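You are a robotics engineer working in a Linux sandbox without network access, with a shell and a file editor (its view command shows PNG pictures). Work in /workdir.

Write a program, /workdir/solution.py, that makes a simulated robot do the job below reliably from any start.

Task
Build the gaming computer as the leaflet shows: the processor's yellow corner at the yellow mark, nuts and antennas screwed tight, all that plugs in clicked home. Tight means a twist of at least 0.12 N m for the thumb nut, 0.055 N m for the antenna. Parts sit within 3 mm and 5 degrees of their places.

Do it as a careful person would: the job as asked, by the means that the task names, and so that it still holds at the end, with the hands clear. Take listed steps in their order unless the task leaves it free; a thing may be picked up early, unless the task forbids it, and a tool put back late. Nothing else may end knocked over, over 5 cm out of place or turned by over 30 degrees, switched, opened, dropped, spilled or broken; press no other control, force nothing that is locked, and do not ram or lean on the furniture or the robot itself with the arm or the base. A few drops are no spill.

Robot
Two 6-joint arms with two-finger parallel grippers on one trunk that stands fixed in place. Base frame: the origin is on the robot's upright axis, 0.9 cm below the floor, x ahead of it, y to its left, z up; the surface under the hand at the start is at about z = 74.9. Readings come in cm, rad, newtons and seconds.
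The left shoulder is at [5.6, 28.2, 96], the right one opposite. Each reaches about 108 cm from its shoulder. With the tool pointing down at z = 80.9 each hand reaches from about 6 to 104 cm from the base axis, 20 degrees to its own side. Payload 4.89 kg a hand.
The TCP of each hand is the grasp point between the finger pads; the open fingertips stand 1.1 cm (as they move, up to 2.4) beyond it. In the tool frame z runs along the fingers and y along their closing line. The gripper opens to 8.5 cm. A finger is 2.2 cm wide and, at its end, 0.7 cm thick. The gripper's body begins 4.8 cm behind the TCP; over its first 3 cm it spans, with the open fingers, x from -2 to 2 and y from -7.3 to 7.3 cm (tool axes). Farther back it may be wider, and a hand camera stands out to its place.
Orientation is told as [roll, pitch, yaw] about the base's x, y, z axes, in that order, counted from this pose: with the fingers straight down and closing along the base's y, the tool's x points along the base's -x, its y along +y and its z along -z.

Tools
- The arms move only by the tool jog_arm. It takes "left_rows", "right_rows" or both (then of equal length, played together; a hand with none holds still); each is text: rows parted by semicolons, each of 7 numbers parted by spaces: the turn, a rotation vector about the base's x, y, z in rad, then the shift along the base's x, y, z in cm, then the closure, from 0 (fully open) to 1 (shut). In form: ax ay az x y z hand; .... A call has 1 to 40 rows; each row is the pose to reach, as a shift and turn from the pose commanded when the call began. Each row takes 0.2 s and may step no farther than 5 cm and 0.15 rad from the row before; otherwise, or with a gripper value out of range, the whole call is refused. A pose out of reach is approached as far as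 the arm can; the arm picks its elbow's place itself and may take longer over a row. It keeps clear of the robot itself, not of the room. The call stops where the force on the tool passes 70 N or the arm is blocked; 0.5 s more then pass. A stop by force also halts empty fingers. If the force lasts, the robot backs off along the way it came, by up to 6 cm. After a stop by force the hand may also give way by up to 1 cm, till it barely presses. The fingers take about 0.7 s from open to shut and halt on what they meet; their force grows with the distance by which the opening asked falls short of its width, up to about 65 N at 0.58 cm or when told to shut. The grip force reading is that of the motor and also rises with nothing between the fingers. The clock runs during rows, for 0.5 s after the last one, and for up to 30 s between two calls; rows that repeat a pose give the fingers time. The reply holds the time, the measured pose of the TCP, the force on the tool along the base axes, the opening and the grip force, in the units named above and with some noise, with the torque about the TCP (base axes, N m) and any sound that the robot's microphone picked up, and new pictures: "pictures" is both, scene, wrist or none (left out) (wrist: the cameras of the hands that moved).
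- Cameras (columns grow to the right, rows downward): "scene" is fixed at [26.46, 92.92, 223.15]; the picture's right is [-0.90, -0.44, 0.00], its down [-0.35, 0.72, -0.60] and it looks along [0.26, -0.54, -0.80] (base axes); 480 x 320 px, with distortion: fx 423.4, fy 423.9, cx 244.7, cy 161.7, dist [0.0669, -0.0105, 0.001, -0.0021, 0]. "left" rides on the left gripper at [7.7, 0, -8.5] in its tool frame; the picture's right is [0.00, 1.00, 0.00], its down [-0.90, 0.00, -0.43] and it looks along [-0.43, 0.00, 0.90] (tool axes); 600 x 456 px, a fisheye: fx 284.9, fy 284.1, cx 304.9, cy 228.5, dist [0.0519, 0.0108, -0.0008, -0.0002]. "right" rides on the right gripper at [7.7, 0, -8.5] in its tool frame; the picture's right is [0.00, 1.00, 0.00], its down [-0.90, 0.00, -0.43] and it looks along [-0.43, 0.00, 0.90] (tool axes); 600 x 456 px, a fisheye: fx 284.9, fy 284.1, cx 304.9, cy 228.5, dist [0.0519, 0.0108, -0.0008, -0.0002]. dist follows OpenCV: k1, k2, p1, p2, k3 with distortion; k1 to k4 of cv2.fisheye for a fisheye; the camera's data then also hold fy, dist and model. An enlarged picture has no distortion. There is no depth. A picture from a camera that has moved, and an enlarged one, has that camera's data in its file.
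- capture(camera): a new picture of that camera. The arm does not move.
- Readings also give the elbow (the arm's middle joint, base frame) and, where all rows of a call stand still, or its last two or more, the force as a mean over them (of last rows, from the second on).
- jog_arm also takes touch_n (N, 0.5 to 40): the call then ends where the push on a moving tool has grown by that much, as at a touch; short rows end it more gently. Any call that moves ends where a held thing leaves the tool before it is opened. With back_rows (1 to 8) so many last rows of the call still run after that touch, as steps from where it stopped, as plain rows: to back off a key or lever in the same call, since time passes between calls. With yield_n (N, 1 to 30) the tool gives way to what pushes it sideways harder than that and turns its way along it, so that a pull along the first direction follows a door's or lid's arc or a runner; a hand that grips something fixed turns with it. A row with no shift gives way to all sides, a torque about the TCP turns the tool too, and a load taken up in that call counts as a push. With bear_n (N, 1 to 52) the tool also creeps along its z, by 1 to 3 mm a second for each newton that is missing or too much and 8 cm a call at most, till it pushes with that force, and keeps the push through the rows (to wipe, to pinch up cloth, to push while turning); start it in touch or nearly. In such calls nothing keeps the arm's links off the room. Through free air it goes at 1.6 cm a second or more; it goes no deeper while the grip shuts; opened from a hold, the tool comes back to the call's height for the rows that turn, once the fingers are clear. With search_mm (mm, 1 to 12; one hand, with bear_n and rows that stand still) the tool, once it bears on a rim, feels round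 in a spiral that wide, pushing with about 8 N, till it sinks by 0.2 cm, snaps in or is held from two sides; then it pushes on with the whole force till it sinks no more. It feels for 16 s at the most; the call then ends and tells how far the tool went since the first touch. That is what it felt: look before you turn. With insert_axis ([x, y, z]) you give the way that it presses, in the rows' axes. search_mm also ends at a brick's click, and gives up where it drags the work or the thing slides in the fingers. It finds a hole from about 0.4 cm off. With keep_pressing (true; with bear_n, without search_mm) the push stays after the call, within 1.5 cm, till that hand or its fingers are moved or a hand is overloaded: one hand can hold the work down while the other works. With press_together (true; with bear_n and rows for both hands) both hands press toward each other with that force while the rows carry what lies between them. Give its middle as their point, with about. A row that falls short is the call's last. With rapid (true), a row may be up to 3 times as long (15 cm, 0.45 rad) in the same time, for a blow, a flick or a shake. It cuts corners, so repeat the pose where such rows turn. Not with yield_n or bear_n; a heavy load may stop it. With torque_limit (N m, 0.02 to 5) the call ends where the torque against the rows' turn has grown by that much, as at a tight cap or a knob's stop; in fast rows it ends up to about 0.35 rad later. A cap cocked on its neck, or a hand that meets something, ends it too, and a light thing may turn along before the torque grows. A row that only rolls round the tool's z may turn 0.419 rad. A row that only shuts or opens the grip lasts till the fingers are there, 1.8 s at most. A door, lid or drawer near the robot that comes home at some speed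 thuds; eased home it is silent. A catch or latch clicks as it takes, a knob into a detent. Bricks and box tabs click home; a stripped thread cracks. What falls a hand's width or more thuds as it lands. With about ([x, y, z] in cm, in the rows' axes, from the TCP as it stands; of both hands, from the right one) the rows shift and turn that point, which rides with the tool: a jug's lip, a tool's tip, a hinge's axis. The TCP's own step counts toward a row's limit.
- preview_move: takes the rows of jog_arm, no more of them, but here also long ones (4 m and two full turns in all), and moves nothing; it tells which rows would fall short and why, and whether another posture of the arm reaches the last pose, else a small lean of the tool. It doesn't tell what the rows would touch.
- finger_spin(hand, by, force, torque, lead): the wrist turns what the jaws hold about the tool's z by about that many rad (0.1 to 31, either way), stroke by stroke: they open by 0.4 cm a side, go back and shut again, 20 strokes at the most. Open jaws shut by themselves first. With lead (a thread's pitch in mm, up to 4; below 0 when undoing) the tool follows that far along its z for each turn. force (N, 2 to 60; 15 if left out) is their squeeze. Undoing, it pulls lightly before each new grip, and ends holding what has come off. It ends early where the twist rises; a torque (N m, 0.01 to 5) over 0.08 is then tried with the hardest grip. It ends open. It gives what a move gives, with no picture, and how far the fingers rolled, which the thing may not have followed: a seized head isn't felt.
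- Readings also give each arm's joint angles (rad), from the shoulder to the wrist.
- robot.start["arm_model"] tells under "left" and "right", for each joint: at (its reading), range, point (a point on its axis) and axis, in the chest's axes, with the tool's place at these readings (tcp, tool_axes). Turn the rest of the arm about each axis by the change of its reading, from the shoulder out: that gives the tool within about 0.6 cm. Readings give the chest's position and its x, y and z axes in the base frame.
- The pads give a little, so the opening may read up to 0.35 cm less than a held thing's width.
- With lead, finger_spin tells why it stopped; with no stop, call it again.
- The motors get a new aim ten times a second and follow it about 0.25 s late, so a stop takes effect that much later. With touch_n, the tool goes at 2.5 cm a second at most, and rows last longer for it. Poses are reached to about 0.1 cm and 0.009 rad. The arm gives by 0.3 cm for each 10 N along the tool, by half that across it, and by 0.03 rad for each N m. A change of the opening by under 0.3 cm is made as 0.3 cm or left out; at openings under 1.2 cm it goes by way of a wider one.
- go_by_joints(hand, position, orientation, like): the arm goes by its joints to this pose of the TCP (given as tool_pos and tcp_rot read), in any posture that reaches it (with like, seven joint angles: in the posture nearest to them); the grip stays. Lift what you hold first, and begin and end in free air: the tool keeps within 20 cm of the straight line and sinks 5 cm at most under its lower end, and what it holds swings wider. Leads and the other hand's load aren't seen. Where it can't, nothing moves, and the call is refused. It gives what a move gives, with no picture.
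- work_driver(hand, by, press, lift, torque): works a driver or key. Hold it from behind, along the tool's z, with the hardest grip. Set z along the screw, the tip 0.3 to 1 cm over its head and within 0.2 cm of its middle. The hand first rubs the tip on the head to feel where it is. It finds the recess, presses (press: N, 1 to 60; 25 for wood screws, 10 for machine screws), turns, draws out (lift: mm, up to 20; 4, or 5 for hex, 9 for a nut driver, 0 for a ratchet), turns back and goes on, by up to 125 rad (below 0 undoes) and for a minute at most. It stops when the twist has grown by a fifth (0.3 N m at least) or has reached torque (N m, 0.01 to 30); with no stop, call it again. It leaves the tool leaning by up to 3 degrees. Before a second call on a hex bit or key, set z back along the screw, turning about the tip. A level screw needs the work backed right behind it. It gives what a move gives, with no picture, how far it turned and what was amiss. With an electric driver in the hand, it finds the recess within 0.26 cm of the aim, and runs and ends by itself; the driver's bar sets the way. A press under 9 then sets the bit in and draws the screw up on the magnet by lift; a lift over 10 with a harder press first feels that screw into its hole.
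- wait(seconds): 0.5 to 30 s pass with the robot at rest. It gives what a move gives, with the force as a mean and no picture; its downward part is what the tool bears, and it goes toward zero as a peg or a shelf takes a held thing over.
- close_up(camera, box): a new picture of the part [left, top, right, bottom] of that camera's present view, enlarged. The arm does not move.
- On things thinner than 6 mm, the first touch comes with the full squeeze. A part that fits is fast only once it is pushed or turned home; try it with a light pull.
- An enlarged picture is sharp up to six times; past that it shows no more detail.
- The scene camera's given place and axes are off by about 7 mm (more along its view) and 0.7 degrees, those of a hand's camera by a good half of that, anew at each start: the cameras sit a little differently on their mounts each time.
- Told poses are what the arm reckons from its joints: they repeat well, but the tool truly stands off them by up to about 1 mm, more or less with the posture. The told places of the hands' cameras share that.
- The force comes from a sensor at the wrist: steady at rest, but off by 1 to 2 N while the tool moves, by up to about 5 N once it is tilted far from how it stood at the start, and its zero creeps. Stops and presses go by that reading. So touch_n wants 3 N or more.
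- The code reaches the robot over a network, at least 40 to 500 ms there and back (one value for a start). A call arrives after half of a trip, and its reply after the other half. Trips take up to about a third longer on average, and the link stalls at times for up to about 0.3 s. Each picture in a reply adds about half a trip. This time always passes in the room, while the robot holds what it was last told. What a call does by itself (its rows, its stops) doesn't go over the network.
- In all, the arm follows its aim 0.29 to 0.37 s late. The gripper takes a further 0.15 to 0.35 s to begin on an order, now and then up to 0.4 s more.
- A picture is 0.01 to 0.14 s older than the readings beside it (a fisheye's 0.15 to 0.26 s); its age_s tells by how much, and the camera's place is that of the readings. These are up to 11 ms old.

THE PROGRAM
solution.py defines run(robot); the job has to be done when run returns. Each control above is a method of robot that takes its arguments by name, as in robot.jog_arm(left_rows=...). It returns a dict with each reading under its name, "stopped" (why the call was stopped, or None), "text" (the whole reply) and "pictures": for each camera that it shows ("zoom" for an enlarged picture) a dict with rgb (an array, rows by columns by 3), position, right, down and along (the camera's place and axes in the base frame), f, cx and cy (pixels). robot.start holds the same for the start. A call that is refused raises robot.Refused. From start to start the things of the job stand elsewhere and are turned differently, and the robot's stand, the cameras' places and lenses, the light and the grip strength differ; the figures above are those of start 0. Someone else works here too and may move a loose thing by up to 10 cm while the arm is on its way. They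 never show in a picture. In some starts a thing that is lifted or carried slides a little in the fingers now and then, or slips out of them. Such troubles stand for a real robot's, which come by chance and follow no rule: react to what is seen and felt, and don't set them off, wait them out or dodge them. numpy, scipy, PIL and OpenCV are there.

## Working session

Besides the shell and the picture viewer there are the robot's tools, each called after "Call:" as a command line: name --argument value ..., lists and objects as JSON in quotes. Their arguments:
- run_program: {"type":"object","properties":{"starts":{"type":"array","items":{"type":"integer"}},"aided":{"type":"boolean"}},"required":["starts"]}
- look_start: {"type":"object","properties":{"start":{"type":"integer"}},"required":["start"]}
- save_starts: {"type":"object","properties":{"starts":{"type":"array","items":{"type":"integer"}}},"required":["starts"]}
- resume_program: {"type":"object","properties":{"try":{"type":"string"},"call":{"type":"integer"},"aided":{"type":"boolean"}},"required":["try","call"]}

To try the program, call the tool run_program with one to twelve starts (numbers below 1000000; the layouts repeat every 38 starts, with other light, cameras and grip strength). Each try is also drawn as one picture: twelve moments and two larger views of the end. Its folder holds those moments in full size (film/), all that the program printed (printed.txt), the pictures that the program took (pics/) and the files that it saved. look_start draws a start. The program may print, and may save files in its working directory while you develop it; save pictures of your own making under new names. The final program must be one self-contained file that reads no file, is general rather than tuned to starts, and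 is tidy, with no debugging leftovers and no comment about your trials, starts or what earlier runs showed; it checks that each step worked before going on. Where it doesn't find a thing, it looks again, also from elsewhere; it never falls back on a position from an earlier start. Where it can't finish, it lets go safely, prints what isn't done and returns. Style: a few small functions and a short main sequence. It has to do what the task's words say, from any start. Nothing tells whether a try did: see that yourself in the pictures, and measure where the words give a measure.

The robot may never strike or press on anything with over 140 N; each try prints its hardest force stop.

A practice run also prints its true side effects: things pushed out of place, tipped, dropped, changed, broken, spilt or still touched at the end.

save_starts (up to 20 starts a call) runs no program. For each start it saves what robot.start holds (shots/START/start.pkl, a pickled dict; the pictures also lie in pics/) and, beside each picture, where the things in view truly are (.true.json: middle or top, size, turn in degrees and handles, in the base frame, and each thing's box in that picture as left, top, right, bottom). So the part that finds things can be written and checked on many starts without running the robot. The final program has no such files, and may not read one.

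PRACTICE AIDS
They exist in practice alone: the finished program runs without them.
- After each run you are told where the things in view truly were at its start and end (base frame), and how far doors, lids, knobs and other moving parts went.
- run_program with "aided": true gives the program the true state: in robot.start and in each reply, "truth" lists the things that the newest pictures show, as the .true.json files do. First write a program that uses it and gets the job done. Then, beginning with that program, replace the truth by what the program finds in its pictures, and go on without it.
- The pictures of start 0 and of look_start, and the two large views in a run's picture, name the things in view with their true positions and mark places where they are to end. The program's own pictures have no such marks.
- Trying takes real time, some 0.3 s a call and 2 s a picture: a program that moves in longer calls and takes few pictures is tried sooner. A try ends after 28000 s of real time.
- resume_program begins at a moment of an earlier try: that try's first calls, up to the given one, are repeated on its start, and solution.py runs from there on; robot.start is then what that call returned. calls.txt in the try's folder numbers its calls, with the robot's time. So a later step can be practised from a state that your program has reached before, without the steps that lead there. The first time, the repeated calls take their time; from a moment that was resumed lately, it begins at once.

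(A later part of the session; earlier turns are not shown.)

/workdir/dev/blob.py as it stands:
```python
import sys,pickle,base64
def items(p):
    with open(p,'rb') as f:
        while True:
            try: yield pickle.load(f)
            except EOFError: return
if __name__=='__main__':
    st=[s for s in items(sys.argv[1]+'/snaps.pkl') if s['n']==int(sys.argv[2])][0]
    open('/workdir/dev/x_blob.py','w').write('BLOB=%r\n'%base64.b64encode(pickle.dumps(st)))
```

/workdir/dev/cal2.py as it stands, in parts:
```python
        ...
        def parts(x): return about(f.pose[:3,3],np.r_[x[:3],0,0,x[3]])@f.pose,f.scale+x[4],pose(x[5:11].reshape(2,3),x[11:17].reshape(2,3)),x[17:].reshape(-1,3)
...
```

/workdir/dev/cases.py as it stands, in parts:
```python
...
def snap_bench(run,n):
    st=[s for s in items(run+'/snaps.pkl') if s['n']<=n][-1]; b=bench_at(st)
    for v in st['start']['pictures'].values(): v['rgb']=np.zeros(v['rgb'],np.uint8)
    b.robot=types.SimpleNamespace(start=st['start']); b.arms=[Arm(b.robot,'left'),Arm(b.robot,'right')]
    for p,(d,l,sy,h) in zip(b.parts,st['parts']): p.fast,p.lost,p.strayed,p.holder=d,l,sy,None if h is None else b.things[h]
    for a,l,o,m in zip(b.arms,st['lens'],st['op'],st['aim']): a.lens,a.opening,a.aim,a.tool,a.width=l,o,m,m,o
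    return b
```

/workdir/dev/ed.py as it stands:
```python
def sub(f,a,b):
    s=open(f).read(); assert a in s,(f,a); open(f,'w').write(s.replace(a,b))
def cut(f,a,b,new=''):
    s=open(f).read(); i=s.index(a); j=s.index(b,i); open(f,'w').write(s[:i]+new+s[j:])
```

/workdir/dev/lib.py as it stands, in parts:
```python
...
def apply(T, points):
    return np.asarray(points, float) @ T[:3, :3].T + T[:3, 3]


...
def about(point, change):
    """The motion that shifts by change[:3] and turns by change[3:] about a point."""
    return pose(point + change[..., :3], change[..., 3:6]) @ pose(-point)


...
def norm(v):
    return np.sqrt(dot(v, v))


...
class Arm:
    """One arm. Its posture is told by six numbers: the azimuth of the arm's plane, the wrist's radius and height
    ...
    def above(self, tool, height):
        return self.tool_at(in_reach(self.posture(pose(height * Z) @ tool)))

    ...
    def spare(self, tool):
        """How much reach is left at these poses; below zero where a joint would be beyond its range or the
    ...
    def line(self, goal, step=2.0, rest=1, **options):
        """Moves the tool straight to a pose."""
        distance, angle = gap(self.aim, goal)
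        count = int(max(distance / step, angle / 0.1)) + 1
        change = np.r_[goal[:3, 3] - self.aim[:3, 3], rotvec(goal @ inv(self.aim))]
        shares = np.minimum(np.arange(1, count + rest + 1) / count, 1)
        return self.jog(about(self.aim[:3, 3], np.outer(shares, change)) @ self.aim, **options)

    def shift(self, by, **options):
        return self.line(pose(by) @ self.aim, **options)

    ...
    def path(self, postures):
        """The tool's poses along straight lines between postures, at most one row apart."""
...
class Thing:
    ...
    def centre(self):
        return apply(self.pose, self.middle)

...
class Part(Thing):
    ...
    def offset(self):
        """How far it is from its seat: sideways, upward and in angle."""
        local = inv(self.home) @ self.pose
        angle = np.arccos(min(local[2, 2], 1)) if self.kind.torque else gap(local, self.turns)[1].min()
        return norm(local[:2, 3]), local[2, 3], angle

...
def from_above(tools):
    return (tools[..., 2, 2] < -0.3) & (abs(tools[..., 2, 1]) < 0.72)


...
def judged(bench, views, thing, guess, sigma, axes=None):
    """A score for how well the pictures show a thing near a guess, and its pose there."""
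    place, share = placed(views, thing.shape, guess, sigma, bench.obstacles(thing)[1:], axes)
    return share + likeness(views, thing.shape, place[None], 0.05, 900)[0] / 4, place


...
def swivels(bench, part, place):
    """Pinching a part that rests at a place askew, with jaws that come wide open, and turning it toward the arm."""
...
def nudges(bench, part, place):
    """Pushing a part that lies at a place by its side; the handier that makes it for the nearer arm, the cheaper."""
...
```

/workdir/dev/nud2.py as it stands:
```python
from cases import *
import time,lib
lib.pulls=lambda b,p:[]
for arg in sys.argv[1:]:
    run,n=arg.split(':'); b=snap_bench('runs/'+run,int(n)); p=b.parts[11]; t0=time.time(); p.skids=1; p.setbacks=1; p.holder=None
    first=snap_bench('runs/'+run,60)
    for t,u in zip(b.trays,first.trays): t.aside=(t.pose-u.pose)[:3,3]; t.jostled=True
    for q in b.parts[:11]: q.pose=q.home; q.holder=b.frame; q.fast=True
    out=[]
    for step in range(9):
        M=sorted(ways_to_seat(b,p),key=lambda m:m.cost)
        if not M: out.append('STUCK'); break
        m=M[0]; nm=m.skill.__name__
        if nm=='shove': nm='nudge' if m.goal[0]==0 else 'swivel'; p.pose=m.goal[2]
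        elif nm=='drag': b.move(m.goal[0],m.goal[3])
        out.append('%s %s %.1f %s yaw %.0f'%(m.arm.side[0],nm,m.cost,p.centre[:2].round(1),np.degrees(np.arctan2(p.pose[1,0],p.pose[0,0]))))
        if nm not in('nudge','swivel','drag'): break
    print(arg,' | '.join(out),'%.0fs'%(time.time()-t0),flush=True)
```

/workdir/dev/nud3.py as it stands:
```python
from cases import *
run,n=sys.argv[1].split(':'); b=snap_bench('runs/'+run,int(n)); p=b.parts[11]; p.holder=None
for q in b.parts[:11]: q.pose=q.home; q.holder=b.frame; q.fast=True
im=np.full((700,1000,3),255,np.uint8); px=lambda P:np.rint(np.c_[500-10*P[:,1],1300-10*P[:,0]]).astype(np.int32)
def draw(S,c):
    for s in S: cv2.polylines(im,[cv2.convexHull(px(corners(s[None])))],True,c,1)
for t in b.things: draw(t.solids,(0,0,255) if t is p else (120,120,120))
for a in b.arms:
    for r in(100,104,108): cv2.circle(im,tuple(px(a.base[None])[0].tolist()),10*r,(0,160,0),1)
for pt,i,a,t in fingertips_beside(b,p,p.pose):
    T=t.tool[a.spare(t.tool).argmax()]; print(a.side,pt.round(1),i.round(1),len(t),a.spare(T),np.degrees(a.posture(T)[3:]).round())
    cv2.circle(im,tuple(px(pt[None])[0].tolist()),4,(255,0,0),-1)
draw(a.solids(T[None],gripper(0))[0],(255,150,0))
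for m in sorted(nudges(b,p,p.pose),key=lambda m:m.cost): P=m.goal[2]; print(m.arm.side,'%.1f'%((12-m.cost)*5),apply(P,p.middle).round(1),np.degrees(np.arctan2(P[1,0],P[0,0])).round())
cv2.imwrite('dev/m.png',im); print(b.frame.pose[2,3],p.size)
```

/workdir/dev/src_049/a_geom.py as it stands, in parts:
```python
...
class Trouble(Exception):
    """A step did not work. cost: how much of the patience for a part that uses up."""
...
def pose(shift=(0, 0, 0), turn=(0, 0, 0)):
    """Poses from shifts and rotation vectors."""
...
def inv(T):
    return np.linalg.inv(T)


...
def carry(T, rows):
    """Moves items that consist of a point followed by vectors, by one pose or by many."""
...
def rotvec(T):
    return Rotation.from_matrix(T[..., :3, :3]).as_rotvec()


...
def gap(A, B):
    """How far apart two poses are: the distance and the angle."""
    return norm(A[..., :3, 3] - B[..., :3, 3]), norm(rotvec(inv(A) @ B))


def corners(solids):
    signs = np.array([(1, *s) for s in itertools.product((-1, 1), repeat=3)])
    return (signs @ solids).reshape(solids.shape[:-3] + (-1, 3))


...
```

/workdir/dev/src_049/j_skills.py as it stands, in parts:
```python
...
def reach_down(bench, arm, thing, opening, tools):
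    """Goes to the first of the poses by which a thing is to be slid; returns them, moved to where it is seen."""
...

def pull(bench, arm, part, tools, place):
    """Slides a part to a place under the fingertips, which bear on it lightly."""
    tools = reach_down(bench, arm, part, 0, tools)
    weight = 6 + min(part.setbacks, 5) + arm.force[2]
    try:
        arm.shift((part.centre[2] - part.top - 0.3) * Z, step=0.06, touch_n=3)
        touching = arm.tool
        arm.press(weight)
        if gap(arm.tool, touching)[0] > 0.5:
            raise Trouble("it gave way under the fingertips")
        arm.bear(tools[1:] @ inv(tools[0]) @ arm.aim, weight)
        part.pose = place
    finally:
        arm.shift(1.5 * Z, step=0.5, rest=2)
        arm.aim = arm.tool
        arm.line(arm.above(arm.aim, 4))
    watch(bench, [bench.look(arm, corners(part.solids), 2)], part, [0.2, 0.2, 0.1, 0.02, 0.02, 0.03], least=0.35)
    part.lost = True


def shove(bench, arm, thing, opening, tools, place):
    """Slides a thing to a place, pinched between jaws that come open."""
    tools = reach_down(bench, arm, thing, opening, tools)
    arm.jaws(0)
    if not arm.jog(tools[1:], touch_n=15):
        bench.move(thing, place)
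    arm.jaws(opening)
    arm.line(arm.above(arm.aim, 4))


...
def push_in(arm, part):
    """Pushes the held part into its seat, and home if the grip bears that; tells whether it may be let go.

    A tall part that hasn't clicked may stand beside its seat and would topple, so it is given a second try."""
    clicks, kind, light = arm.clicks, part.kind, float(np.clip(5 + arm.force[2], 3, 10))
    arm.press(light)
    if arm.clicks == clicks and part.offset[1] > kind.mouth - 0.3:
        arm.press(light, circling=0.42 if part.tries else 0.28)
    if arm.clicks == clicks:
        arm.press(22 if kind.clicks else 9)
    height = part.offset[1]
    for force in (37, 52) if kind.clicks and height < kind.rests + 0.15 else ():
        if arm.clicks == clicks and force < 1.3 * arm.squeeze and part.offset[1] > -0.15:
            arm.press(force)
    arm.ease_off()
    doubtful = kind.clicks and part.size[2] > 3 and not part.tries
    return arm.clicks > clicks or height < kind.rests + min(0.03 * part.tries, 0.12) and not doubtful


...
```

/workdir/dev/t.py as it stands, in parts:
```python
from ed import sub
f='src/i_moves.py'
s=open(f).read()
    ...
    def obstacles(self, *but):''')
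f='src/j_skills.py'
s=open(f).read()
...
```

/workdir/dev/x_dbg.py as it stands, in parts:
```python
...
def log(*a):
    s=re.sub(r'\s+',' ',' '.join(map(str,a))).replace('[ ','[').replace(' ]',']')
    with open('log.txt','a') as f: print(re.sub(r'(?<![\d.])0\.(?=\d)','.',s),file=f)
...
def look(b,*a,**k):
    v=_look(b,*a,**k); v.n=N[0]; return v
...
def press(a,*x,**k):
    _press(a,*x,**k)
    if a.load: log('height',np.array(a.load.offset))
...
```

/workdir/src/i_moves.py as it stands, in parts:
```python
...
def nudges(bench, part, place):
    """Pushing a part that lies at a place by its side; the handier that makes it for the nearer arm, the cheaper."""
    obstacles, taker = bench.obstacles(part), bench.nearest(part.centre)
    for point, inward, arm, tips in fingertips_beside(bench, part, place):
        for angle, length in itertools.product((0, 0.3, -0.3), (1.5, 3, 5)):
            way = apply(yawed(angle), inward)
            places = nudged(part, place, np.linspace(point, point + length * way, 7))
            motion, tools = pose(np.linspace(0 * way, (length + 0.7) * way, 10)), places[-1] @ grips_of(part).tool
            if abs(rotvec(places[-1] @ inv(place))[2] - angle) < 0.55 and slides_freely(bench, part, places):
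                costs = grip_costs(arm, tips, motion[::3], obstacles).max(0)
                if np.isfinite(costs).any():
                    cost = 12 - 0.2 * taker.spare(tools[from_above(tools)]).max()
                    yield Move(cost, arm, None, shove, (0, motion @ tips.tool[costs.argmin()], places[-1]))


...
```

View /workdir/dev/m.png

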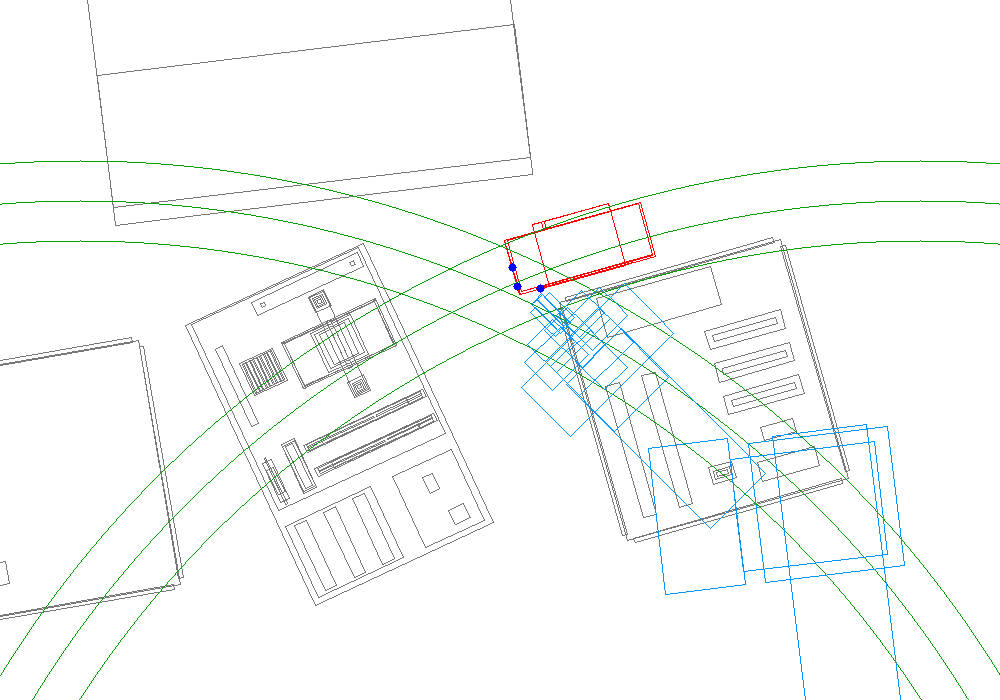

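```bash
cd /workdir && python - <<'E'
import sys; sys.path.insert(0,'dev')
from ed import *
sub('src/i_moves.py','cost = 12 - 0.2 * taker.spare(tools[from_above(tools)]).max()','cost = norm(tools[from_above(tools), :3] @ np.r_[-15 * Z, 1] - taker.base).min()')
sub('dev/nud3.py','((12-m.cost)*5)','m.cost')
E
python dev/build.py; for a in 050_start2400:116 035_start120:872 ; do echo $a; done | OMP_NUM_THREADS=1 OPENBLAS_NUM_THREADS=1 xargs -P2 -n1 python dev/nud2.py; python dev/nud3.py 035_start120:872
```

```text
035_start120:872 STUCK 20s
050_start2400:116 r drag 11.0 [105.5  -7.9] yaw -74 | STUCK 43s
left [102.5  -1.9  74. ] [ 0.3 -1.   0. ] 4 0.5805072626942547 [ 36. -10. 167.]
left [102.3  -4.2  74. ] [ 1.   0.3 -0. ] 3 0.776756824553928 [ 41. -21. 157.]
right [102.5  -1.9  74. ] [ 0.3 -1.   0. ] 5 1.6454409543988646 [45. -1. -1.]
right [105.1 -13.6  74. ] [ 1.   0.3 -0. ] 19 5.6469632186015275 [45.  6.  6.]
right [103.7  -8.9  74. ] [ 1.   0.3 -0. ] 24 5.412540760446703 [43. 16. 17.]
right [102.3  -4.2  74. ] [ 1.   0.3 -0. ] 26 5.171365096942196 [  43.   14. -166.]
right 102.9 [108.2  -8.3  74.6] -92.0
right 104.5 [108.7  -9.   74.6] -88.0
right 104.7 [107.3  -7.9  74.6] -83.0
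right 105.0 [107.8 -10.   74.6] -62.0
right 105.2 [107.6  -8.2  74.6] -82.0
right 105.8 [107.8  -8.5  74.6] -80.0
right 105.9 [107.3  -7.8  74.6] -64.0
right 106.1 [107.3  -9.1  74.6] -68.0
right 106.3 [107.3  -7.4  74.6] -65.0
right 106.4 [108.2 -10.4  74.6] -67.0
right 106.5 [107.5  -9.2  74.6] -71.0
right 106.6 [107.6  -9.2  74.6] -74.0
right 106.8 [107.3  -7.   74.6] -67.0
right 107.1 [108.   -7.3  74.6] -77.0
right 107.6 [108.2  -7.8  74.6] -70.0
right 107.6 [108.2  -7.6  74.6] -74.0
73.52179231058388 [14.056  2.174  6.372]
```

```bash
cd /workdir && cat > dev/nud4.py <<'E'
from cases import *
import time
run,n=sys.argv[1].split(':'); b=snap_bench('runs/'+run,int(n)); p=b.parts[11]; p.holder=None
for q in b.parts[:11]: q.pose=q.home; q.holder=b.frame; q.fast=True
yaw=lambda P:np.degrees(np.arctan2(P[1,0],P[0,0]))
if sys.argv[2]=='map':
  for a in range(-60,121,15):
    row=''
    for dx in(-2,0,1.5,3,4.5):
        P=about(p.centre,np.r_[dx,0,0,0,0,np.radians(a)])@p.pose; S=list(swivels(b,p,P))
        row+='%8s'%(''.join(sorted({m.arm.side[0] for m in S}))+'%.1f'%min(m.cost for m in S) if S else '-')
    print('%5.0f'%yaw(P),row,flush=True)
else:
  seen=set(); front=[(p.pose,[])]; t0=time.time()
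  for d in range(5):
    nxt=[]
    for P,h in front:
        for m in nudges(b,p,P):
            Q=m.goal[2]; c=apply(Q,p.middle); key=(round(c[0]/1.2),round(c[1]/2),round(yaw(Q)/7))
            if key not in seen: seen.add(key); nxt.append((Q,h+['%s %s %.0f c%.1f'%(m.arm.side[0],c[:2].round(1),yaw(Q),m.cost)],m.cost))
    nxt.sort(key=lambda x:x[2]); front=[x[:2] for x in nxt[:40]]; print(d,len(nxt),'%.0fs'%(time.time()-t0))
    for Q,h in front[:4]: print('   ',h,len(list(swivels(b,p,Q))),flush=True)
E
export OMP_NUM_THREADS=1 OPENBLAS_NUM_THREADS=1; python dev/nud4.py 035_start120:872 map > /tmp/a.txt & python dev/nud4.py 035_start120:872 bfs; wait; cat /tmp/a.txt
```

```text
0 12 1s
    ['r [108.2  -8.3] -92 c102.9'] 0
    ['r [108.7  -9. ] -88 c104.5'] 0
    ['r [107.3  -7.9] -83 c104.7'] 0
    ['r [107.8 -10. ] -62 c105.0'] 0
1 24 7s
    ['r [107.3  -7.9] -83 c104.7', 'r [107.5  -5.6] -95 c101.4'] 0
    ['r [108.2  -8.3] -92 c102.9', 'r [108.5  -7.2] -97 c101.4'] 0
    ['r [107.8 -10. ] -62 c105.0', 'r [109.3 -11.8] -51 c101.8'] 0
    ['r [107.3  -7.9] -83 c104.7', 'r [108.1  -3.3] -95 c102.4'] 0
2 14 17s
    ['r [107.8 -10. ] -62 c105.0', 'r [109.3 -11.8] -51 c101.8', 'r [110.2 -12.6] -45 c100.3'] 0
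    ['r [107.8 -10. ] -62 c105.0', 'r [109.3 -11.8] -51 c101.8', 'r [111.6 -13.4] -44 c100.8'] 0
    ['r [107.3  -7. ] -67 c106.8', 'r [108.6  -8.9] -55 c104.2', 'r [110.3 -10.5] -44 c100.9'] 0
    ['r [107.8 -10. ] -62 c105.0', 'r [109.3 -11.8] -51 c101.8', 'r [110.5 -12.6] -48 c101.4'] 0
3 8 23s
    ['r [107.8 -10. ] -62 c105.0', 'r [109.3 -11.8] -51 c101.8', 'r [110.2 -12.6] -45 c100.3', 'r [112.1 -13.8] -34 c97.5'] 0
    ['r [107.3  -7. ] -67 c106.8', 'r [108.6  -8.9] -55 c104.2', 'r [110.3 -10.5] -44 c100.9', 'r [112.3 -11.7] -32 c98.1'] 0
    ['r [107.8 -10. ] -62 c105.0', 'r [109.3 -11.8] -51 c101.8', 'r [110.5 -12.6] -48 c101.4', 'r [112.3 -14. ] -36 c98.4'] 0
    ['r [107.3  -7. ] -67 c106.8', 'r [108.6  -8.9] -55 c104.2', 'r [110.3 -10.5] -44 c100.9', 'r [111.3 -11.1] -38 c99.5'] 0
4 4 26s
    ['r [107.8 -10. ] -62 c105.0', 'r [109.3 -11.8] -51 c101.8', 'r [110.2 -12.6] -45 c100.3', 'r [112.1 -13.8] -34 c97.5', 'r [113.2 -14.3] -28 c96.7'] 0
    ['r [107.8 -10. ] -62 c105.0', 'r [109.3 -11.8] -51 c101.8', 'r [110.5 -12.6] -48 c101.4', 'r [112.3 -14. ] -36 c98.4', 'r [113.4 -14.5] -31 c97.5'] 0
    ['r [107.3  -7. ] -67 c106.8', 'r [108.6  -8.9] -55 c104.2', 'r [110.3 -10.5] -44 c100.9', 'r [111.3 -11.1] -38 c99.5', 'r [111.7 -10.7] -48 c103.5'] 0
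    ['r [107.8 -10. ] -62 c105.0', 'r [108.5 -11.3] -59 c104.1', 'r [110.5 -13.2] -52 c102.9', 'r [111.4 -14. ] -47 c101.4', 'r [111.8 -13.6] -57 c105.3'] 0
 -134     r2.8    r3.0    r4.2    r8.1       -
 -119     r3.1    r3.5   r11.9       -       -
 -104     r6.1       -       -       -       -
  -89        -       -       -       -       -
  -74        -       -       -       -       -
  -59        -       -       -       -       -
  -44     l6.0       -       -       -       -
  -29     r3.8    r4.5       -       -       -
  -14     r3.9    r3.0       -       -       -
    1     r2.5    r3.0    r4.7       -       -
   16     r2.1    r2.8    r3.2       -       -
   31     r2.2    r2.8    r3.4   r11.2       -
   46     r2.8    r3.1    r4.5    r8.3       -
```

```bash
cd /workdir && python - <<'E'
import sys; sys.path.insert(0,'dev')
from ed import *
cut('src/j_skills.py','def pull(','def shove(','''def pull(bench, arm, part, tools, place):
    """Slides a part to a place under the fingertips, which bear on it lightly; harder once they have skidded."""
    tools = reach_down(bench, arm, part, 0, tools)
    weight = 6 + 8 * min(part.skids, 4) + arm.force[2]
    try:
        arm.shift((part.centre[2] - part.top - 0.3) * Z, step=0.06, touch_n=3)
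        touching = arm.tool
        arm.press(weight)
        if gap(arm.tool, touching)[0] > 0.5:
            raise Trouble("it gave way under the fingertips")
        arm.bear(tools[1:] @ inv(tools[0]) @ arm.aim, weight)
    finally:
        arm.shift((1.3 + 0.03 * weight) * Z, step=0.5, rest=2)
        arm.aim = arm.tool
        arm.line(arm.above(arm.aim, 4))
    places = np.array([part.pose, place])
    view = bench.look(arm, corners(np.concatenate(carry(places, part.shape.solids))), 2)
    here, there = (judged(bench, [view], part, T, [0.4, 0.4, 0.1, 0.02, 0.02, 0.06]) for T in places)
    if here[0] > there[0]:
        part.skids += 1
        raise Trouble("it did not come along")
    part.pose = there[1]


''')
sub('src/j_skills.py','''    height = part.offset[1]
    for force in (37, 52) if kind.clicks and height < kind.rests + 0.15 else ():''','''    height, allowance = part.offset[1], min(0.03 * part.tries, 0.21)
    for force in (37, 52) if kind.clicks and height < kind.rests + max(allowance, 0.15) else ():''')
sub('src/j_skills.py','kind.rests + min(0.03 * part.tries, 0.12) and','kind.rests + allowance and')
E
sed -n '/^def corners/,/^def clearance/p' src/a_geom.py
cat > dev/x_cfg.py <<'E'
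ALWAYS=['first memory stick','second memory stick','graphics card']
DROPS=[]
CAP=1100
PROBE=[0]
@wrap
def _ways_to_free(old,b,p):
    if not PROBE[0]: PROBE[0]=1 if norm(p.centre[:2]-[106,-8])<2.5 else -1
    if PROBE[0]<0: p.skids=max(p.skids,1)
    elif p.skids>4: raise RuntimeError('enough')
    return old(b,p)
@wrap
def _first_nudges(old,b,p):
    t=time.process_time(); M=[] if PROBE[0]>0 else old(b,p); log('nudges',len(M),'%.0fs'%(time.process_time()-t)); return M
@wrap
def _shove(old,b,arm,thing,opening,tools,place):
    log('shove',thing.name,opening,'from',thing.centre,'to',apply(place,thing.middle),'turn %.0f'%np.degrees(rotvec(place@inv(thing.pose))[2]),'yaw %.0f'%np.degrees(np.arctan2(*thing.pose[1::-1,0]))); old(b,arm,thing,opening,tools,place)
_bear=Arm.bear
def bear(a,tools,force):
    if a.load or gap(tools[0],tools[-1])[0]<1: return _bear(a,tools,force)
    prev=a.aim
    for T in tools: step=(T-prev)[:3,3]; prev=T; _bear(a,pose(np.outer([.5,1],step))@a.aim,force)
Arm.bear=bear
E
python dev/build.py dev/x_dbg.py dev/x_sub.py dev/x_cfg.py; python -c "import solution"
```

```text
def corners(solids):
    signs = np.array([(1, *s) for s in itertools.product((-1, 1), repeat=3)])
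    return (signs @ solids).reshape(solids.shape[:-3] + (-1, 3))


def clearance(movers, obstacles, enough=1.5):
```

Call:
run_program --starts '[2400,881,960,1121,761,194,169,2644,2726]' --aided true

```text
start 2400: the program ran to its end; ended at 884 s after 272 calls; force stops 0; side effects: none; picture: runs/051_start2400/film.png
truly, at the start (base frame, cm): computer frame middle [87.7, 15.9, 75.6], turned -155.0 degrees; processor middle [72.6, 50.5, 74.8], turned -80.0 degrees; cooler middle [78.3, 40.5, 75.5], turned -80.0 degrees; thumb nut middle [77.6, 53.2, 75.9], turned -80.0 degrees; cooler fan middle [89.4, 45.5, 74.5], turned -80.0 degrees; antenna middle [89.7, 55.3, 77.9], turned -80.0 degrees; thumb nut middle [78.3, 49.1, 75.9], turned -80.0 degrees; cooler fan middle [90.5, 39.2, 74.5], turned -80.0 degrees; antenna middle [90.4, 51.1, 77.9], turned -80.0 degrees; small heat sink middle [84.0, 52.2, 74.5], turned -80.0 degrees; memory stick middle [88.4, -10.3, 75.7], turned -74.0 degrees; memory stick middle [89.4, -13.9, 75.7], turned -74.0 degrees; power module middle [86.9, -26.0, 75.5], turned -74.0 degrees; sound card middle [90.4, -25.1, 76.2], turned -74.0 degrees; graphics card middle [106.0, -7.8, 75.3], turned -75.0 degrees; purple drive middle [93.9, -23.6, 78.5], turned -74.0 degrees
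truly, at the end (base frame, cm): computer frame middle [87.5, 16.1, 75.6], turned -155.0 degrees; processor middle [72.6, 50.5, 74.8], turned -80.0 degrees; cooler middle [78.3, 40.5, 75.5], turned -80.0 degrees; thumb nut middle [77.6, 53.2, 75.9], turned -80.0 degrees; cooler fan middle [89.4, 45.5, 74.5], turned -80.0 degrees; antenna middle [89.7, 55.3, 77.9], turned -80.0 degrees; thumb nut middle [78.3, 49.1, 75.9], turned -80.0 degrees; cooler fan middle [90.5, 39.2, 74.5], turned -80.0 degrees; antenna middle [90.4, 51.1, 77.9], turned -80.0 degrees; small heat sink middle [84.0, 52.2, 74.5], turned -80.0 degrees; memory stick middle [87.9, 13.5, 77.2], turned -155.0 degrees; memory stick middle [85.5, 12.4, 77.2], turned -155.0 degrees; power module middle [86.8, -26.4, 75.5], turned -74.0 degrees; sound card middle [90.2, -25.4, 76.2], turned -74.0 degrees; graphics card middle [91.0, 26.9, 78.5], turned -155.0 degrees; purple drive middle [93.7, -23.9, 78.5], turned -74.0 degrees
Trying the graphics card again: it did not come along
Trying the graphics card again: it did not come along
The computer is built.

start 881: the program ran to its end; ended at 528 s after 174 calls; force stops 0; side effects: none; picture: runs/051_start881/film.png
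truly, at the start (base frame, cm): computer frame middle [74.7, 20.0, 75.5], turned 134.0 degrees; processor middle [62.0, 59.8, 74.6], turned -86.0 degrees; cooler middle [67.0, 48.6, 75.3], turned -86.0 degrees; thumb nut middle [67.7, 62.2, 75.8], turned -86.0 degrees; cooler fan middle [79.3, 52.7, 74.3], turned -86.0 degrees; antenna middle [80.7, 63.0, 77.9], turned -86.0 degrees; thumb nut middle [68.0, 57.7, 75.8], turned -86.0 degrees; cooler fan middle [79.7, 45.9, 74.3], turned -86.0 degrees; antenna middle [80.9, 58.5, 77.9], turned -86.0 degrees; small heat sink middle [74.3, 60.4, 74.3], turned -86.0 degrees; memory stick middle [77.2, -2.8, 75.6], turned -80.0 degrees; memory stick middle [77.8, -6.8, 75.6], turned -80.0 degrees; power module middle [74.0, -19.4, 75.3], turned -80.0 degrees; sound card middle [77.7, -18.7, 76.1], turned -80.0 degrees; graphics card middle [101.7, -12.1, 74.3], turned -83.0 degrees; purple drive middle [81.6, -17.5, 78.6], turned -80.0 degrees
truly, at the end (base frame, cm): computer frame middle [74.7, 20.0, 75.5], turned 134.0 degrees; processor middle [62.0, 59.8, 74.6], turned -86.0 degrees; cooler middle [67.0, 48.6, 75.3], turned -86.0 degrees; thumb nut middle [67.7, 62.2, 75.8], turned -86.0 degrees; cooler fan middle [79.3, 52.7, 74.3], turned -86.0 degrees; antenna middle [80.7, 63.0, 77.9], turned -86.0 degrees; thumb nut middle [68.0, 57.7, 75.8], turned -86.0 degrees; cooler fan middle [79.7, 45.9, 74.3], turned -86.0 degrees; antenna middle [80.9, 58.5, 77.9], turned -86.0 degrees; small heat sink middle [74.3, 60.4, 74.3], turned -86.0 degrees; memory stick middle [72.2, 18.8, 77.1], turned 134.0 degrees; memory stick middle [70.3, 20.8, 77.1], turned 134.0 degrees; power module middle [74.0, -19.4, 75.3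], turned -80.0 degrees; sound card middle [77.7, -18.7, 76.1], turned -80.0 degrees; graphics card middle [86.9, 20.2, 78.6], turned 134.0 degrees; purple drive middle [81.6, -17.5, 78.6], turned -80.0 degrees
The computer is built.

start 960: the program ran to its end; ended at 975 s after 271 calls; force stops 0; side effects: none; picture: runs/051_start960/film.png
truly, at the start (base frame, cm): computer frame middle [77.0, 5.5, 77.4], turned -74.0 degrees; processor middle [61.7, 43.4, 76.5], turned -79.0 degrees; cooler middle [68.2, 32.7, 77.2], turned -79.0 degrees; thumb nut middle [67.1, 46.6, 77.7], turned -79.0 degrees; cooler fan middle [80.2, 38.5, 76.2], turned -79.0 degrees; antenna middle [80.2, 49.1, 79.9], turned -79.0 degrees; thumb nut middle [68.0, 42.1, 77.7], turned -79.0 degrees; cooler fan middle [81.5, 31.6, 76.2], turned -79.0 degrees; antenna middle [81.1, 44.6, 79.9], turned -79.0 degrees; small heat sink middle [74.1, 45.6, 76.2], turned -79.0 degrees; memory stick middle [79.4, -17.8, 77.5], turned -78.0 degrees; memory stick middle [80.3, -21.8, 77.5], turned -78.0 degrees; power module middle [76.6, -34.8, 77.2], turned -78.0 degrees; sound card middle [80.4, -34.0, 78.0], turned -78.0 degrees; graphics card middle [105.2, -23.0, 76.2], turned 96.0 degrees; purple drive middle [84.4, -32.7, 80.5], turned -78.0 degrees
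truly, at the end (base frame, cm): computer frame middle [77.0, 5.5, 77.4], turned -74.0 degrees; processor middle [61.7, 43.4, 76.5], turned -79.0 degrees; cooler middle [68.2, 32.7, 77.2], turned -79.0 degrees; thumb nut middle [67.1, 46.6, 77.7], turned -79.0 degrees; cooler fan middle [80.2, 38.5, 76.2], turned -79.0 degrees; antenna middle [80.2, 49.1, 79.9], turned -79.0 degrees; thumb nut middle [68.0, 42.1, 77.7], turned -79.0 degrees; cooler fan middle [81.5, 31.6, 76.2], turned -79.0 degrees; antenna middle [81.1, 44.6, 79.9], turned -79.0 degrees; small heat sink middle [74.1, 45.6, 76.2], turned -79.0 degrees; memory stick middle [79.8, 5.4, 79.0], turned -74.0 degrees; memory stick middle [80.6, 2.7, 79.1], turned -74.0 degrees; power module middle [76.3, -35.0, 77.2], turned -78.0 degrees; sound card middle [80.1, -34.2, 78.0], turned -78.0 degrees; graphics card middle [65.9, 11.2, 80.5], turned -74.0 degrees; purple drive middle [84.0, -32.8, 80.5], turned -78.0 degrees
Trying the graphics card again: it is not to be made out in the fingers
Trying the graphics card again: it is not to be made out in the fingers
Trying the graphics card again: it has slid in the fingers
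The computer is built.

start 1121: the program ran to its end; ended at 574 s after 181 calls; force stops 0; side effects: none; picture: runs/051_start1121/film.png
truly, at the start (base frame, cm): computer frame middle [82.1, 9.8, 76.4], turned 24.0 degrees; processor middle [68.9, 46.1, 75.6], turned -87.0 degrees; cooler middle [73.5, 35.7, 76.2], turned -87.0 degrees; thumb nut middle [74.2, 48.3, 76.7], turned -87.0 degrees; cooler fan middle [85.0, 39.4, 75.3], turned -87.0 degrees; antenna middle [86.3, 49.1, 78.7], turned -87.0 degrees; thumb nut middle [74.4, 44.1, 76.7], turned -87.0 degrees; cooler fan middle [85.4, 33.1, 75.3], turned -87.0 degrees; antenna middle [86.5, 44.9, 78.7], turned -87.0 degrees; small heat sink middle [80.4, 46.6, 75.3], turned -87.0 degrees; memory stick middle [81.8, -11.7, 76.5], turned -82.0 degrees; memory stick middle [82.4, -15.4, 76.5], turned -82.0 degrees; power module middle [78.4, -27.0, 76.2], turned -82.0 degrees; sound card middle [81.9, -26.5, 77.0], turned -82.0 degrees; graphics card middle [104.7, -20.0, 75.3], turned 87.0 degrees; purple drive middle [85.5, -25.5, 79.3], turned -82.0 degrees
truly, at the end (base frame, cm): computer frame middle [82.1, 9.8, 76.4], turned 24.0 degrees; processor middle [68.9, 46.1, 75.6], turned -87.0 degrees; cooler middle [73.5, 35.7, 76.2], turned -87.0 degrees; thumb nut middle [74.2, 48.3, 76.7], turned -87.0 degrees; cooler fan middle [85.0, 39.4, 75.3], turned -87.0 degrees; antenna middle [86.3, 49.1, 78.7], turned -87.0 degrees; thumb nut middle [74.4, 44.1, 76.7], turned -87.0 degrees; cooler fan middle [85.4, 33.1, 75.3], turned -87.0 degrees; antenna middle [86.5, 44.9, 78.7], turned -87.0 degrees; small heat sink middle [80.4, 46.6, 75.3], turned -87.0 degrees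; memory stick middle [81.7, 12.3, 77.9], turned 24.0 degrees; memory stick middle [84.1, 13.4, 77.9], turned 24.0 degrees; power module middle [78.4, -27.0, 76.2], turned -82.0 degrees; sound card middle [81.9, -26.5, 77.0], turned -82.0 degrees; graphics card middle [78.4, -0.9, 79.3], turned 24.0 degrees; purple drive middle [85.5, -25.5, 79.3], turned -82.0 degrees
The computer is built.

start 761: the program ran to its end; ended at 551 s after 178 calls; force stops 0; side effects: none; picture: runs/051_start761/film.png
truly, at the start (base frame, cm): computer frame middle [84.4, 2.6, 76.6], turned -77.0 degrees; processor middle [70.9, 39.2, 75.8], turned -81.0 degrees; cooler middle [76.8, 28.7, 76.5], turned -81.0 degrees; thumb nut middle [76.2, 42.0, 76.9], turned -81.0 degrees; cooler fan middle [88.4, 33.8, 75.5], turned -81.0 degrees; antenna middle [88.8, 43.9, 79.0], turned -81.0 degrees; thumb nut middle [76.9, 37.6, 76.9], turned -81.0 degrees; cooler fan middle [89.4, 27.2, 75.5], turned -81.0 degrees; antenna middle [89.4, 39.6, 79.0], turned -81.0 degrees; small heat sink middle [82.8, 40.8, 75.5], turned -81.0 degrees; memory stick middle [84.3, -21.0, 76.7], turned -82.0 degrees; memory stick middle [84.9, -24.9, 76.7], turned -82.0 degrees; power module middle [80.6, -37.0, 76.5], turned -82.0 degrees; sound card middle [84.3, -36.5, 77.2], turned -82.0 degrees; graphics card middle [101.6, -26.0, 76.8], turned -83.0 degrees; purple drive middle [88.1, -35.5, 79.6], turned -82.0 degrees
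truly, at the end (base frame, cm): computer frame middle [84.4, 2.6, 76.6], turned -77.0 degrees; processor middle [70.9, 39.2, 75.8], turned -81.0 degrees; cooler middle [76.8, 28.7, 76.5], turned -81.0 degrees; thumb nut middle [76.2, 42.0, 76.9], turned -81.0 degrees; cooler fan middle [88.4, 33.8, 75.5], turned -81.0 degrees; antenna middle [88.8, 43.9, 79.0], turned -81.0 degrees; thumb nut middle [76.9, 37.6, 76.9], turned -81.0 degrees; cooler fan middle [89.4, 27.2, 75.5], turned -81.0 degrees; antenna middle [89.4, 39.6, 79.0], turned -81.0 degrees; small heat sink middle [82.8, 40.8, 75.5], turned -81.0 degrees; memory stick middle [87.1, 2.4, 78.2], turned -77.0 degrees; memory stick middle [87.7, -0.3, 78.2], turned -77.0 degrees; power module middle [80.6, -37.0, 76.5], turned -82.0 degrees; sound card middle [84.2, -36.5, 77.2], turned -82.0 degrees; graphics card middle [74.1, 8.5, 79.7], turned -77.0 degrees; purple drive middle [88.1, -35.5, 79.6], turned -82.0 degrees
The computer is built.

start 194: the program ran to its end; ended at 1108 s after 242 calls; force stops 0; side effects: none; picture: runs/051_start194/film.png
truly, at the start (base frame, cm): computer frame middle [80.8, 4.0, 75.6], turned 5.0 degrees; processor middle [69.7, 40.4, 74.8], turned -86.0 degrees; cooler middle [74.5, 29.8, 75.5], turned -86.0 degrees; thumb nut middle [75.1, 42.7, 75.9], turned -86.0 degrees; cooler fan middle [86.1, 33.7, 74.5], turned -86.0 degrees; antenna middle [87.4, 43.5, 77.9], turned -86.0 degrees; thumb nut middle [75.3, 38.4, 75.9], turned -86.0 degrees; cooler fan middle [86.6, 27.3, 74.5], turned -86.0 degrees; antenna middle [87.7, 39.3, 77.9], turned -86.0 degrees; small heat sink middle [81.4, 41.0, 74.5], turned -86.0 degrees; memory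 stick middle [86.1, -17.8, 75.7], turned -90.0 degrees; memory stick middle [86.2, -21.6, 75.7], turned -90.0 degrees; power module middle [80.5, -32.7, 75.5], turned -90.0 degrees; sound card middle [84.1, -32.7, 76.2], turned -90.0 degrees; graphics card middle [107.9, -30.7, 74.5], turned 80.0 degrees; purple drive middle [87.9, -32.2, 78.5], turned -90.0 degrees
truly, at the end (base frame, cm): computer frame middle [80.8, 4.0, 75.6], turned 5.0 degrees; processor middle [69.7, 40.4, 74.8], turned -86.0 degrees; cooler middle [74.5, 29.8, 75.5], turned -86.0 degrees; thumb nut middle [75.1, 42.7, 75.9], turned -86.0 degrees; cooler fan middle [86.1, 33.7, 74.5], turned -86.0 degrees; antenna middle [87.4, 43.5, 77.9], turned -86.0 degrees; thumb nut middle [75.3, 38.4, 75.9], turned -86.0 degrees; cooler fan middle [86.6, 27.3, 74.5], turned -86.0 degrees; antenna middle [87.7, 39.3, 77.9], turned -86.0 degrees; small heat sink middle [81.4, 41.0, 74.5], turned -86.0 degrees; memory stick middle [81.3, 6.5, 77.2], turned 5.0 degrees; memory stick middle [84.0, 6.8, 77.2], turned 6.0 degrees; power module middle [72.2, -34.0, 75.5], turned -88.0 degrees; sound card middle [75.8, -33.9, 76.2], turned -88.0 degrees; graphics card middle [111.9, -23.9, 74.5], turned 94.0 degrees; purple drive middle [79.5, -33.3, 78.5], turned -88.0 degrees
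Trying the graphics card again: no way to move it was found
Trying the graphics card again: no way to move it was found
Trying the graphics card again: no way to move it was found
Trying the graphics card again: no way to move it was found
Trying the graphics card again: no way to move it was found
Trying the graphics card again: no way to move it was found
Trying the graphics card again: no way to move it was found
Trying the graphics card again: no way to move it was found
Trying the graphics card again: no way to move it was found
Trying the graphics card again: no way to move it was found
Trying the graphics card again: no way to move it was found
travel(arm, tool)
    ~~~~~~~~~~~~^^^^^^^^^^^
  File "solution.py", line 2373, in travel
    _travel(b,arm,goal)
    ~~~~~~~^^^^^^^^^^^^
  File "solution.py", line 1058, in travel
    stopped = arm.jog([*tools, goal])
  File "solution.py", line 2284, in jog
    r=_jog(a,tools,**k); e=(a.tool-tools[-1])[:3,3]
  File "solution.py", line 507, in jog
    reply = self.read(self.robot.jog_arm(**{self.side + "_rows": text}, **options))
                      ~~~~~~~~~~~~~~~~~~^^^^^^^^^^^^^^^^^^^^^^^^^^^^^^^^^^^^^^^^^^
  File "solution.py", line 2311, in f
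    if r.get('clock',0)>CAP: raise RuntimeError('clock cap')
                             ^^^^^^^^^^^^^^^^^^^^^^^^^^^^^^^
RuntimeError: clock cap

start 169: the program ran to its end; ended at 681 s after 210 calls; force stops 0; side effects: none; picture: runs/051_start169/film.png
truly, at the start (base frame, cm): computer frame middle [81.6, 6.9, 75.4], turned -158.0 degrees; processor middle [64.3, 39.9, 74.6], turned -77.0 degrees; cooler middle [70.7, 30.3, 75.3], turned -77.0 degrees; thumb nut middle [69.2, 42.9, 75.7], turned -77.0 degrees; cooler fan middle [81.4, 35.9, 74.3], turned -77.0 degrees; antenna middle [81.1, 45.7, 77.7], turned -77.0 degrees; thumb nut middle [70.2, 38.8, 75.7], turned -77.0 degrees; cooler fan middle [82.9, 29.7, 74.3], turned -77.0 degrees; antenna middle [82.0, 41.5, 77.7], turned -77.0 degrees; small heat sink middle [75.6, 42.3, 74.3], turned -77.0 degrees; memory stick middle [83.5, -21.2, 75.5], turned -73.0 degrees; memory stick middle [84.7, -24.8, 75.5], turned -73.0 degrees; power module middle [82.6, -37.0, 75.3], turned -73.0 degrees; sound card middle [86.0, -35.9, 76.0], turned -73.0 degrees; graphics card middle [108.5, -27.9, 74.4], turned 84.0 degrees; purple drive middle [89.4, -34.4, 78.3], turned -73.0 degrees
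truly, at the end (base frame, cm): computer frame middle [81.6, 6.9, 75.4], turned -158.0 degrees; processor middle [64.3, 39.9, 74.6], turned -77.0 degrees; cooler middle [70.7, 30.3, 75.3], turned -77.0 degrees; thumb nut middle [69.2, 42.9, 75.7], turned -77.0 degrees; cooler fan middle [81.4, 35.9, 74.3], turned -77.0 degrees; antenna middle [81.1, 45.7, 77.7], turned -77.0 degrees; thumb nut middle [70.2, 38.8, 75.7], turned -77.0 degrees; cooler fan middle [82.9, 29.7, 74.3], turned -77.0 degrees; antenna middle [82.0, 41.5, 77.7], turned -77.0 degrees; small heat sink middle [75.6, 42.3, 74.3], turned -77.0 degrees; memory stick middle [81.9, 4.4, 77.0], turned -157.0 degrees; memory stick middle [79.4, 3.4, 77.0], turned -158.0 degrees; power module middle [82.6, -37.2, 75.3], turned -72.0 degrees; sound card middle [85.9, -36.1, 76.0], turned -72.0 degrees; graphics card middle [85.7, 17.6, 78.3], turned -157.0 degrees; purple drive middle [89.3, -34.5, 78.3], turned -72.0 degrees
The computer is built.

start 2644: the program ran to its end; ended at 1103 s after 279 calls; force stops 0; side effects: none; picture: runs/051_start2644/film.png
truly, at the start (base frame, cm): computer frame middle [76.6, 8.9, 77.0], turned -70.0 degrees; processor middle [63.3, 44.8, 76.1], turned -76.0 degrees; cooler middle [70.0, 35.0, 76.8], turned -76.0 degrees; thumb nut middle [68.3, 48.0, 77.2], turned -76.0 degrees; cooler fan middle [80.9, 41.0, 75.8], turned -76.0 degrees; antenna middle [80.4, 51.0, 79.3], turned -76.0 degrees; thumb nut middle [69.3, 43.8, 77.2], turned -76.0 degrees; cooler fan middle [82.5, 34.7, 75.8], turned -76.0 degrees; antenna middle [81.4, 46.8, 79.3], turned -76.0 degrees; small heat sink middle [74.8, 47.4, 75.8], turned -76.0 degrees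; memory stick middle [81.2, -15.7, 77.0], turned -64.0 degrees; memory stick middle [82.8, -19.2, 77.0], turned -64.0 degrees; power module middle [82.6, -31.8, 76.8], turned -64.0 degrees; sound card middle [85.8, -30.2, 77.6], turned -64.0 degrees; graphics card middle [104.8, -11.7, 75.9], turned -49.0 degrees; purple drive middle [89.1, -28.1, 79.9], turned -64.0 degrees
truly, at the end (base frame, cm): computer frame middle [76.6, 8.9, 77.0], turned -70.0 degrees; processor middle [63.3, 44.8, 76.1], turned -76.0 degrees; cooler middle [70.0, 35.0, 76.8], turned -76.0 degrees; thumb nut middle [68.3, 48.0, 77.2], turned -76.0 degrees; cooler fan middle [80.9, 41.0, 75.8], turned -76.0 degrees; antenna middle [80.4, 51.0, 79.3], turned -76.0 degrees; thumb nut middle [69.3, 43.8, 77.2], turned -76.0 degrees; cooler fan middle [82.5, 34.7, 75.8], turned -76.0 degrees; antenna middle [81.4, 46.8, 79.3], turned -76.0 degrees; small heat sink middle [74.8, 47.4, 75.8], turned -76.0 degrees; memory stick middle [79.2, 9.0, 78.5], turned -70.0 degrees; memory stick middle [80.2, 6.5, 78.5], turned -70.0 degrees; power module middle [75.0, -34.7, 76.8], turned -62.0 degrees; sound card middle [78.2, -32.9, 77.6], turned -61.0 degrees; graphics card middle [116.2, -20.3, 75.9], turned -33.0 degrees; purple drive middle [81.3, -30.7, 79.9], turned -61.0 degrees
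Trying the graphics card again: it did not come along
Trying the graphics card again: no way to move it was found
Trying the graphics card again: no way to move it was found
Trying the graphics card again: no way to move it was found
Trying the graphics card again: no way to move it was found
Trying the graphics card again: no way to move it was found
travel(arm, tool)
    ~~~~~~~~~~~~^^^^^^^^^^^
  File "solution.py", line 2373, in travel
    _travel(b,arm,goal)
    ~~~~~~~^^^^^^^^^^^^
  File "solution.py", line 1058, in travel
    stopped = arm.jog([*tools, goal])
  File "solution.py", line 2284, in jog
    r=_jog(a,tools,**k); e=(a.tool-tools[-1])[:3,3]
  File "solution.py", line 507, in jog
    reply = self.read(self.robot.jog_arm(**{self.side + "_rows": text}, **options))
                      ~~~~~~~~~~~~~~~~~~^^^^^^^^^^^^^^^^^^^^^^^^^^^^^^^^^^^^^^^^^^
  File "solution.py", line 2311, in f
    if r.get('clock',0)>CAP: raise RuntimeError('clock cap')
                             ^^^^^^^^^^^^^^^^^^^^^^^^^^^^^^^
RuntimeError: clock cap

start 2726: the program ran to its end; ended at 856 s after 254 calls; force stops 0; side effects: none; picture: runs/051_start2726/film.png
truly, at the start (base frame, cm): computer frame middle [79.9, 11.0, 75.5], turned -76.0 degrees; processor middle [60.9, 48.4, 74.6], turned -76.0 degrees; cooler middle [67.9, 38.3, 75.3], turned -76.0 degrees; thumb nut middle [66.1, 51.8, 75.8], turned -76.0 degrees; cooler fan middle [79.3, 44.5, 74.3], turned -76.0 degrees; antenna middle [78.8, 55.0, 78.0], turned -76.0 degrees; thumb nut middle [67.2, 47.4, 75.8], turned -76.0 degrees; cooler fan middle [81.0, 37.9, 74.3], turned -76.0 degrees; antenna middle [79.9, 50.6, 78.0], turned -76.0 degrees; small heat sink middle [73.0, 51.2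, 74.3], turned -76.0 degrees; memory stick middle [77.4, -12.5, 75.6], turned -80.0 degrees; memory stick middle [78.1, -16.5, 75.6], turned -80.0 degrees; power module middle [74.3, -29.1, 75.3], turned -80.0 degrees; sound card middle [78.0, -28.4, 76.1], turned -80.0 degrees; graphics card middle [103.1, -21.3, 74.4], turned 101.0 degrees; purple drive middle [81.9, -27.2, 78.6], turned -80.0 degrees
truly, at the end (base frame, cm): computer frame middle [79.9, 11.0, 75.5], turned -76.0 degrees; processor middle [60.9, 48.4, 74.6], turned -76.0 degrees; cooler middle [67.9, 38.3, 75.3], turned -76.0 degrees; thumb nut middle [66.1, 51.8, 75.8], turned -76.0 degrees; cooler fan middle [79.3, 44.5, 74.3], turned -76.0 degrees; antenna middle [78.8, 55.0, 78.0], turned -76.0 degrees; thumb nut middle [67.2, 47.4, 75.8], turned -76.0 degrees; cooler fan middle [81.0, 37.9, 74.3], turned -76.0 degrees; antenna middle [79.9, 50.6, 78.0], turned -76.0 degrees; small heat sink middle [73.0, 51.2, 74.3], turned -76.0 degrees; memory stick middle [82.6, 10.9, 77.2], turned -76.0 degrees; memory stick middle [83.3, 8.1, 77.2], turned -76.0 degrees; power module middle [74.2, -29.1, 75.3], turned -79.0 degrees; sound card middle [77.9, -28.4, 76.1], turned -79.0 degrees; graphics card middle [69.1, 16.9, 78.6], turned -76.0 degrees; purple drive middle [81.8, -27.1, 78.6], turned -79.0 degrees
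Trying the second memory stick again: it has slid in the fingers
The computer is built.
```

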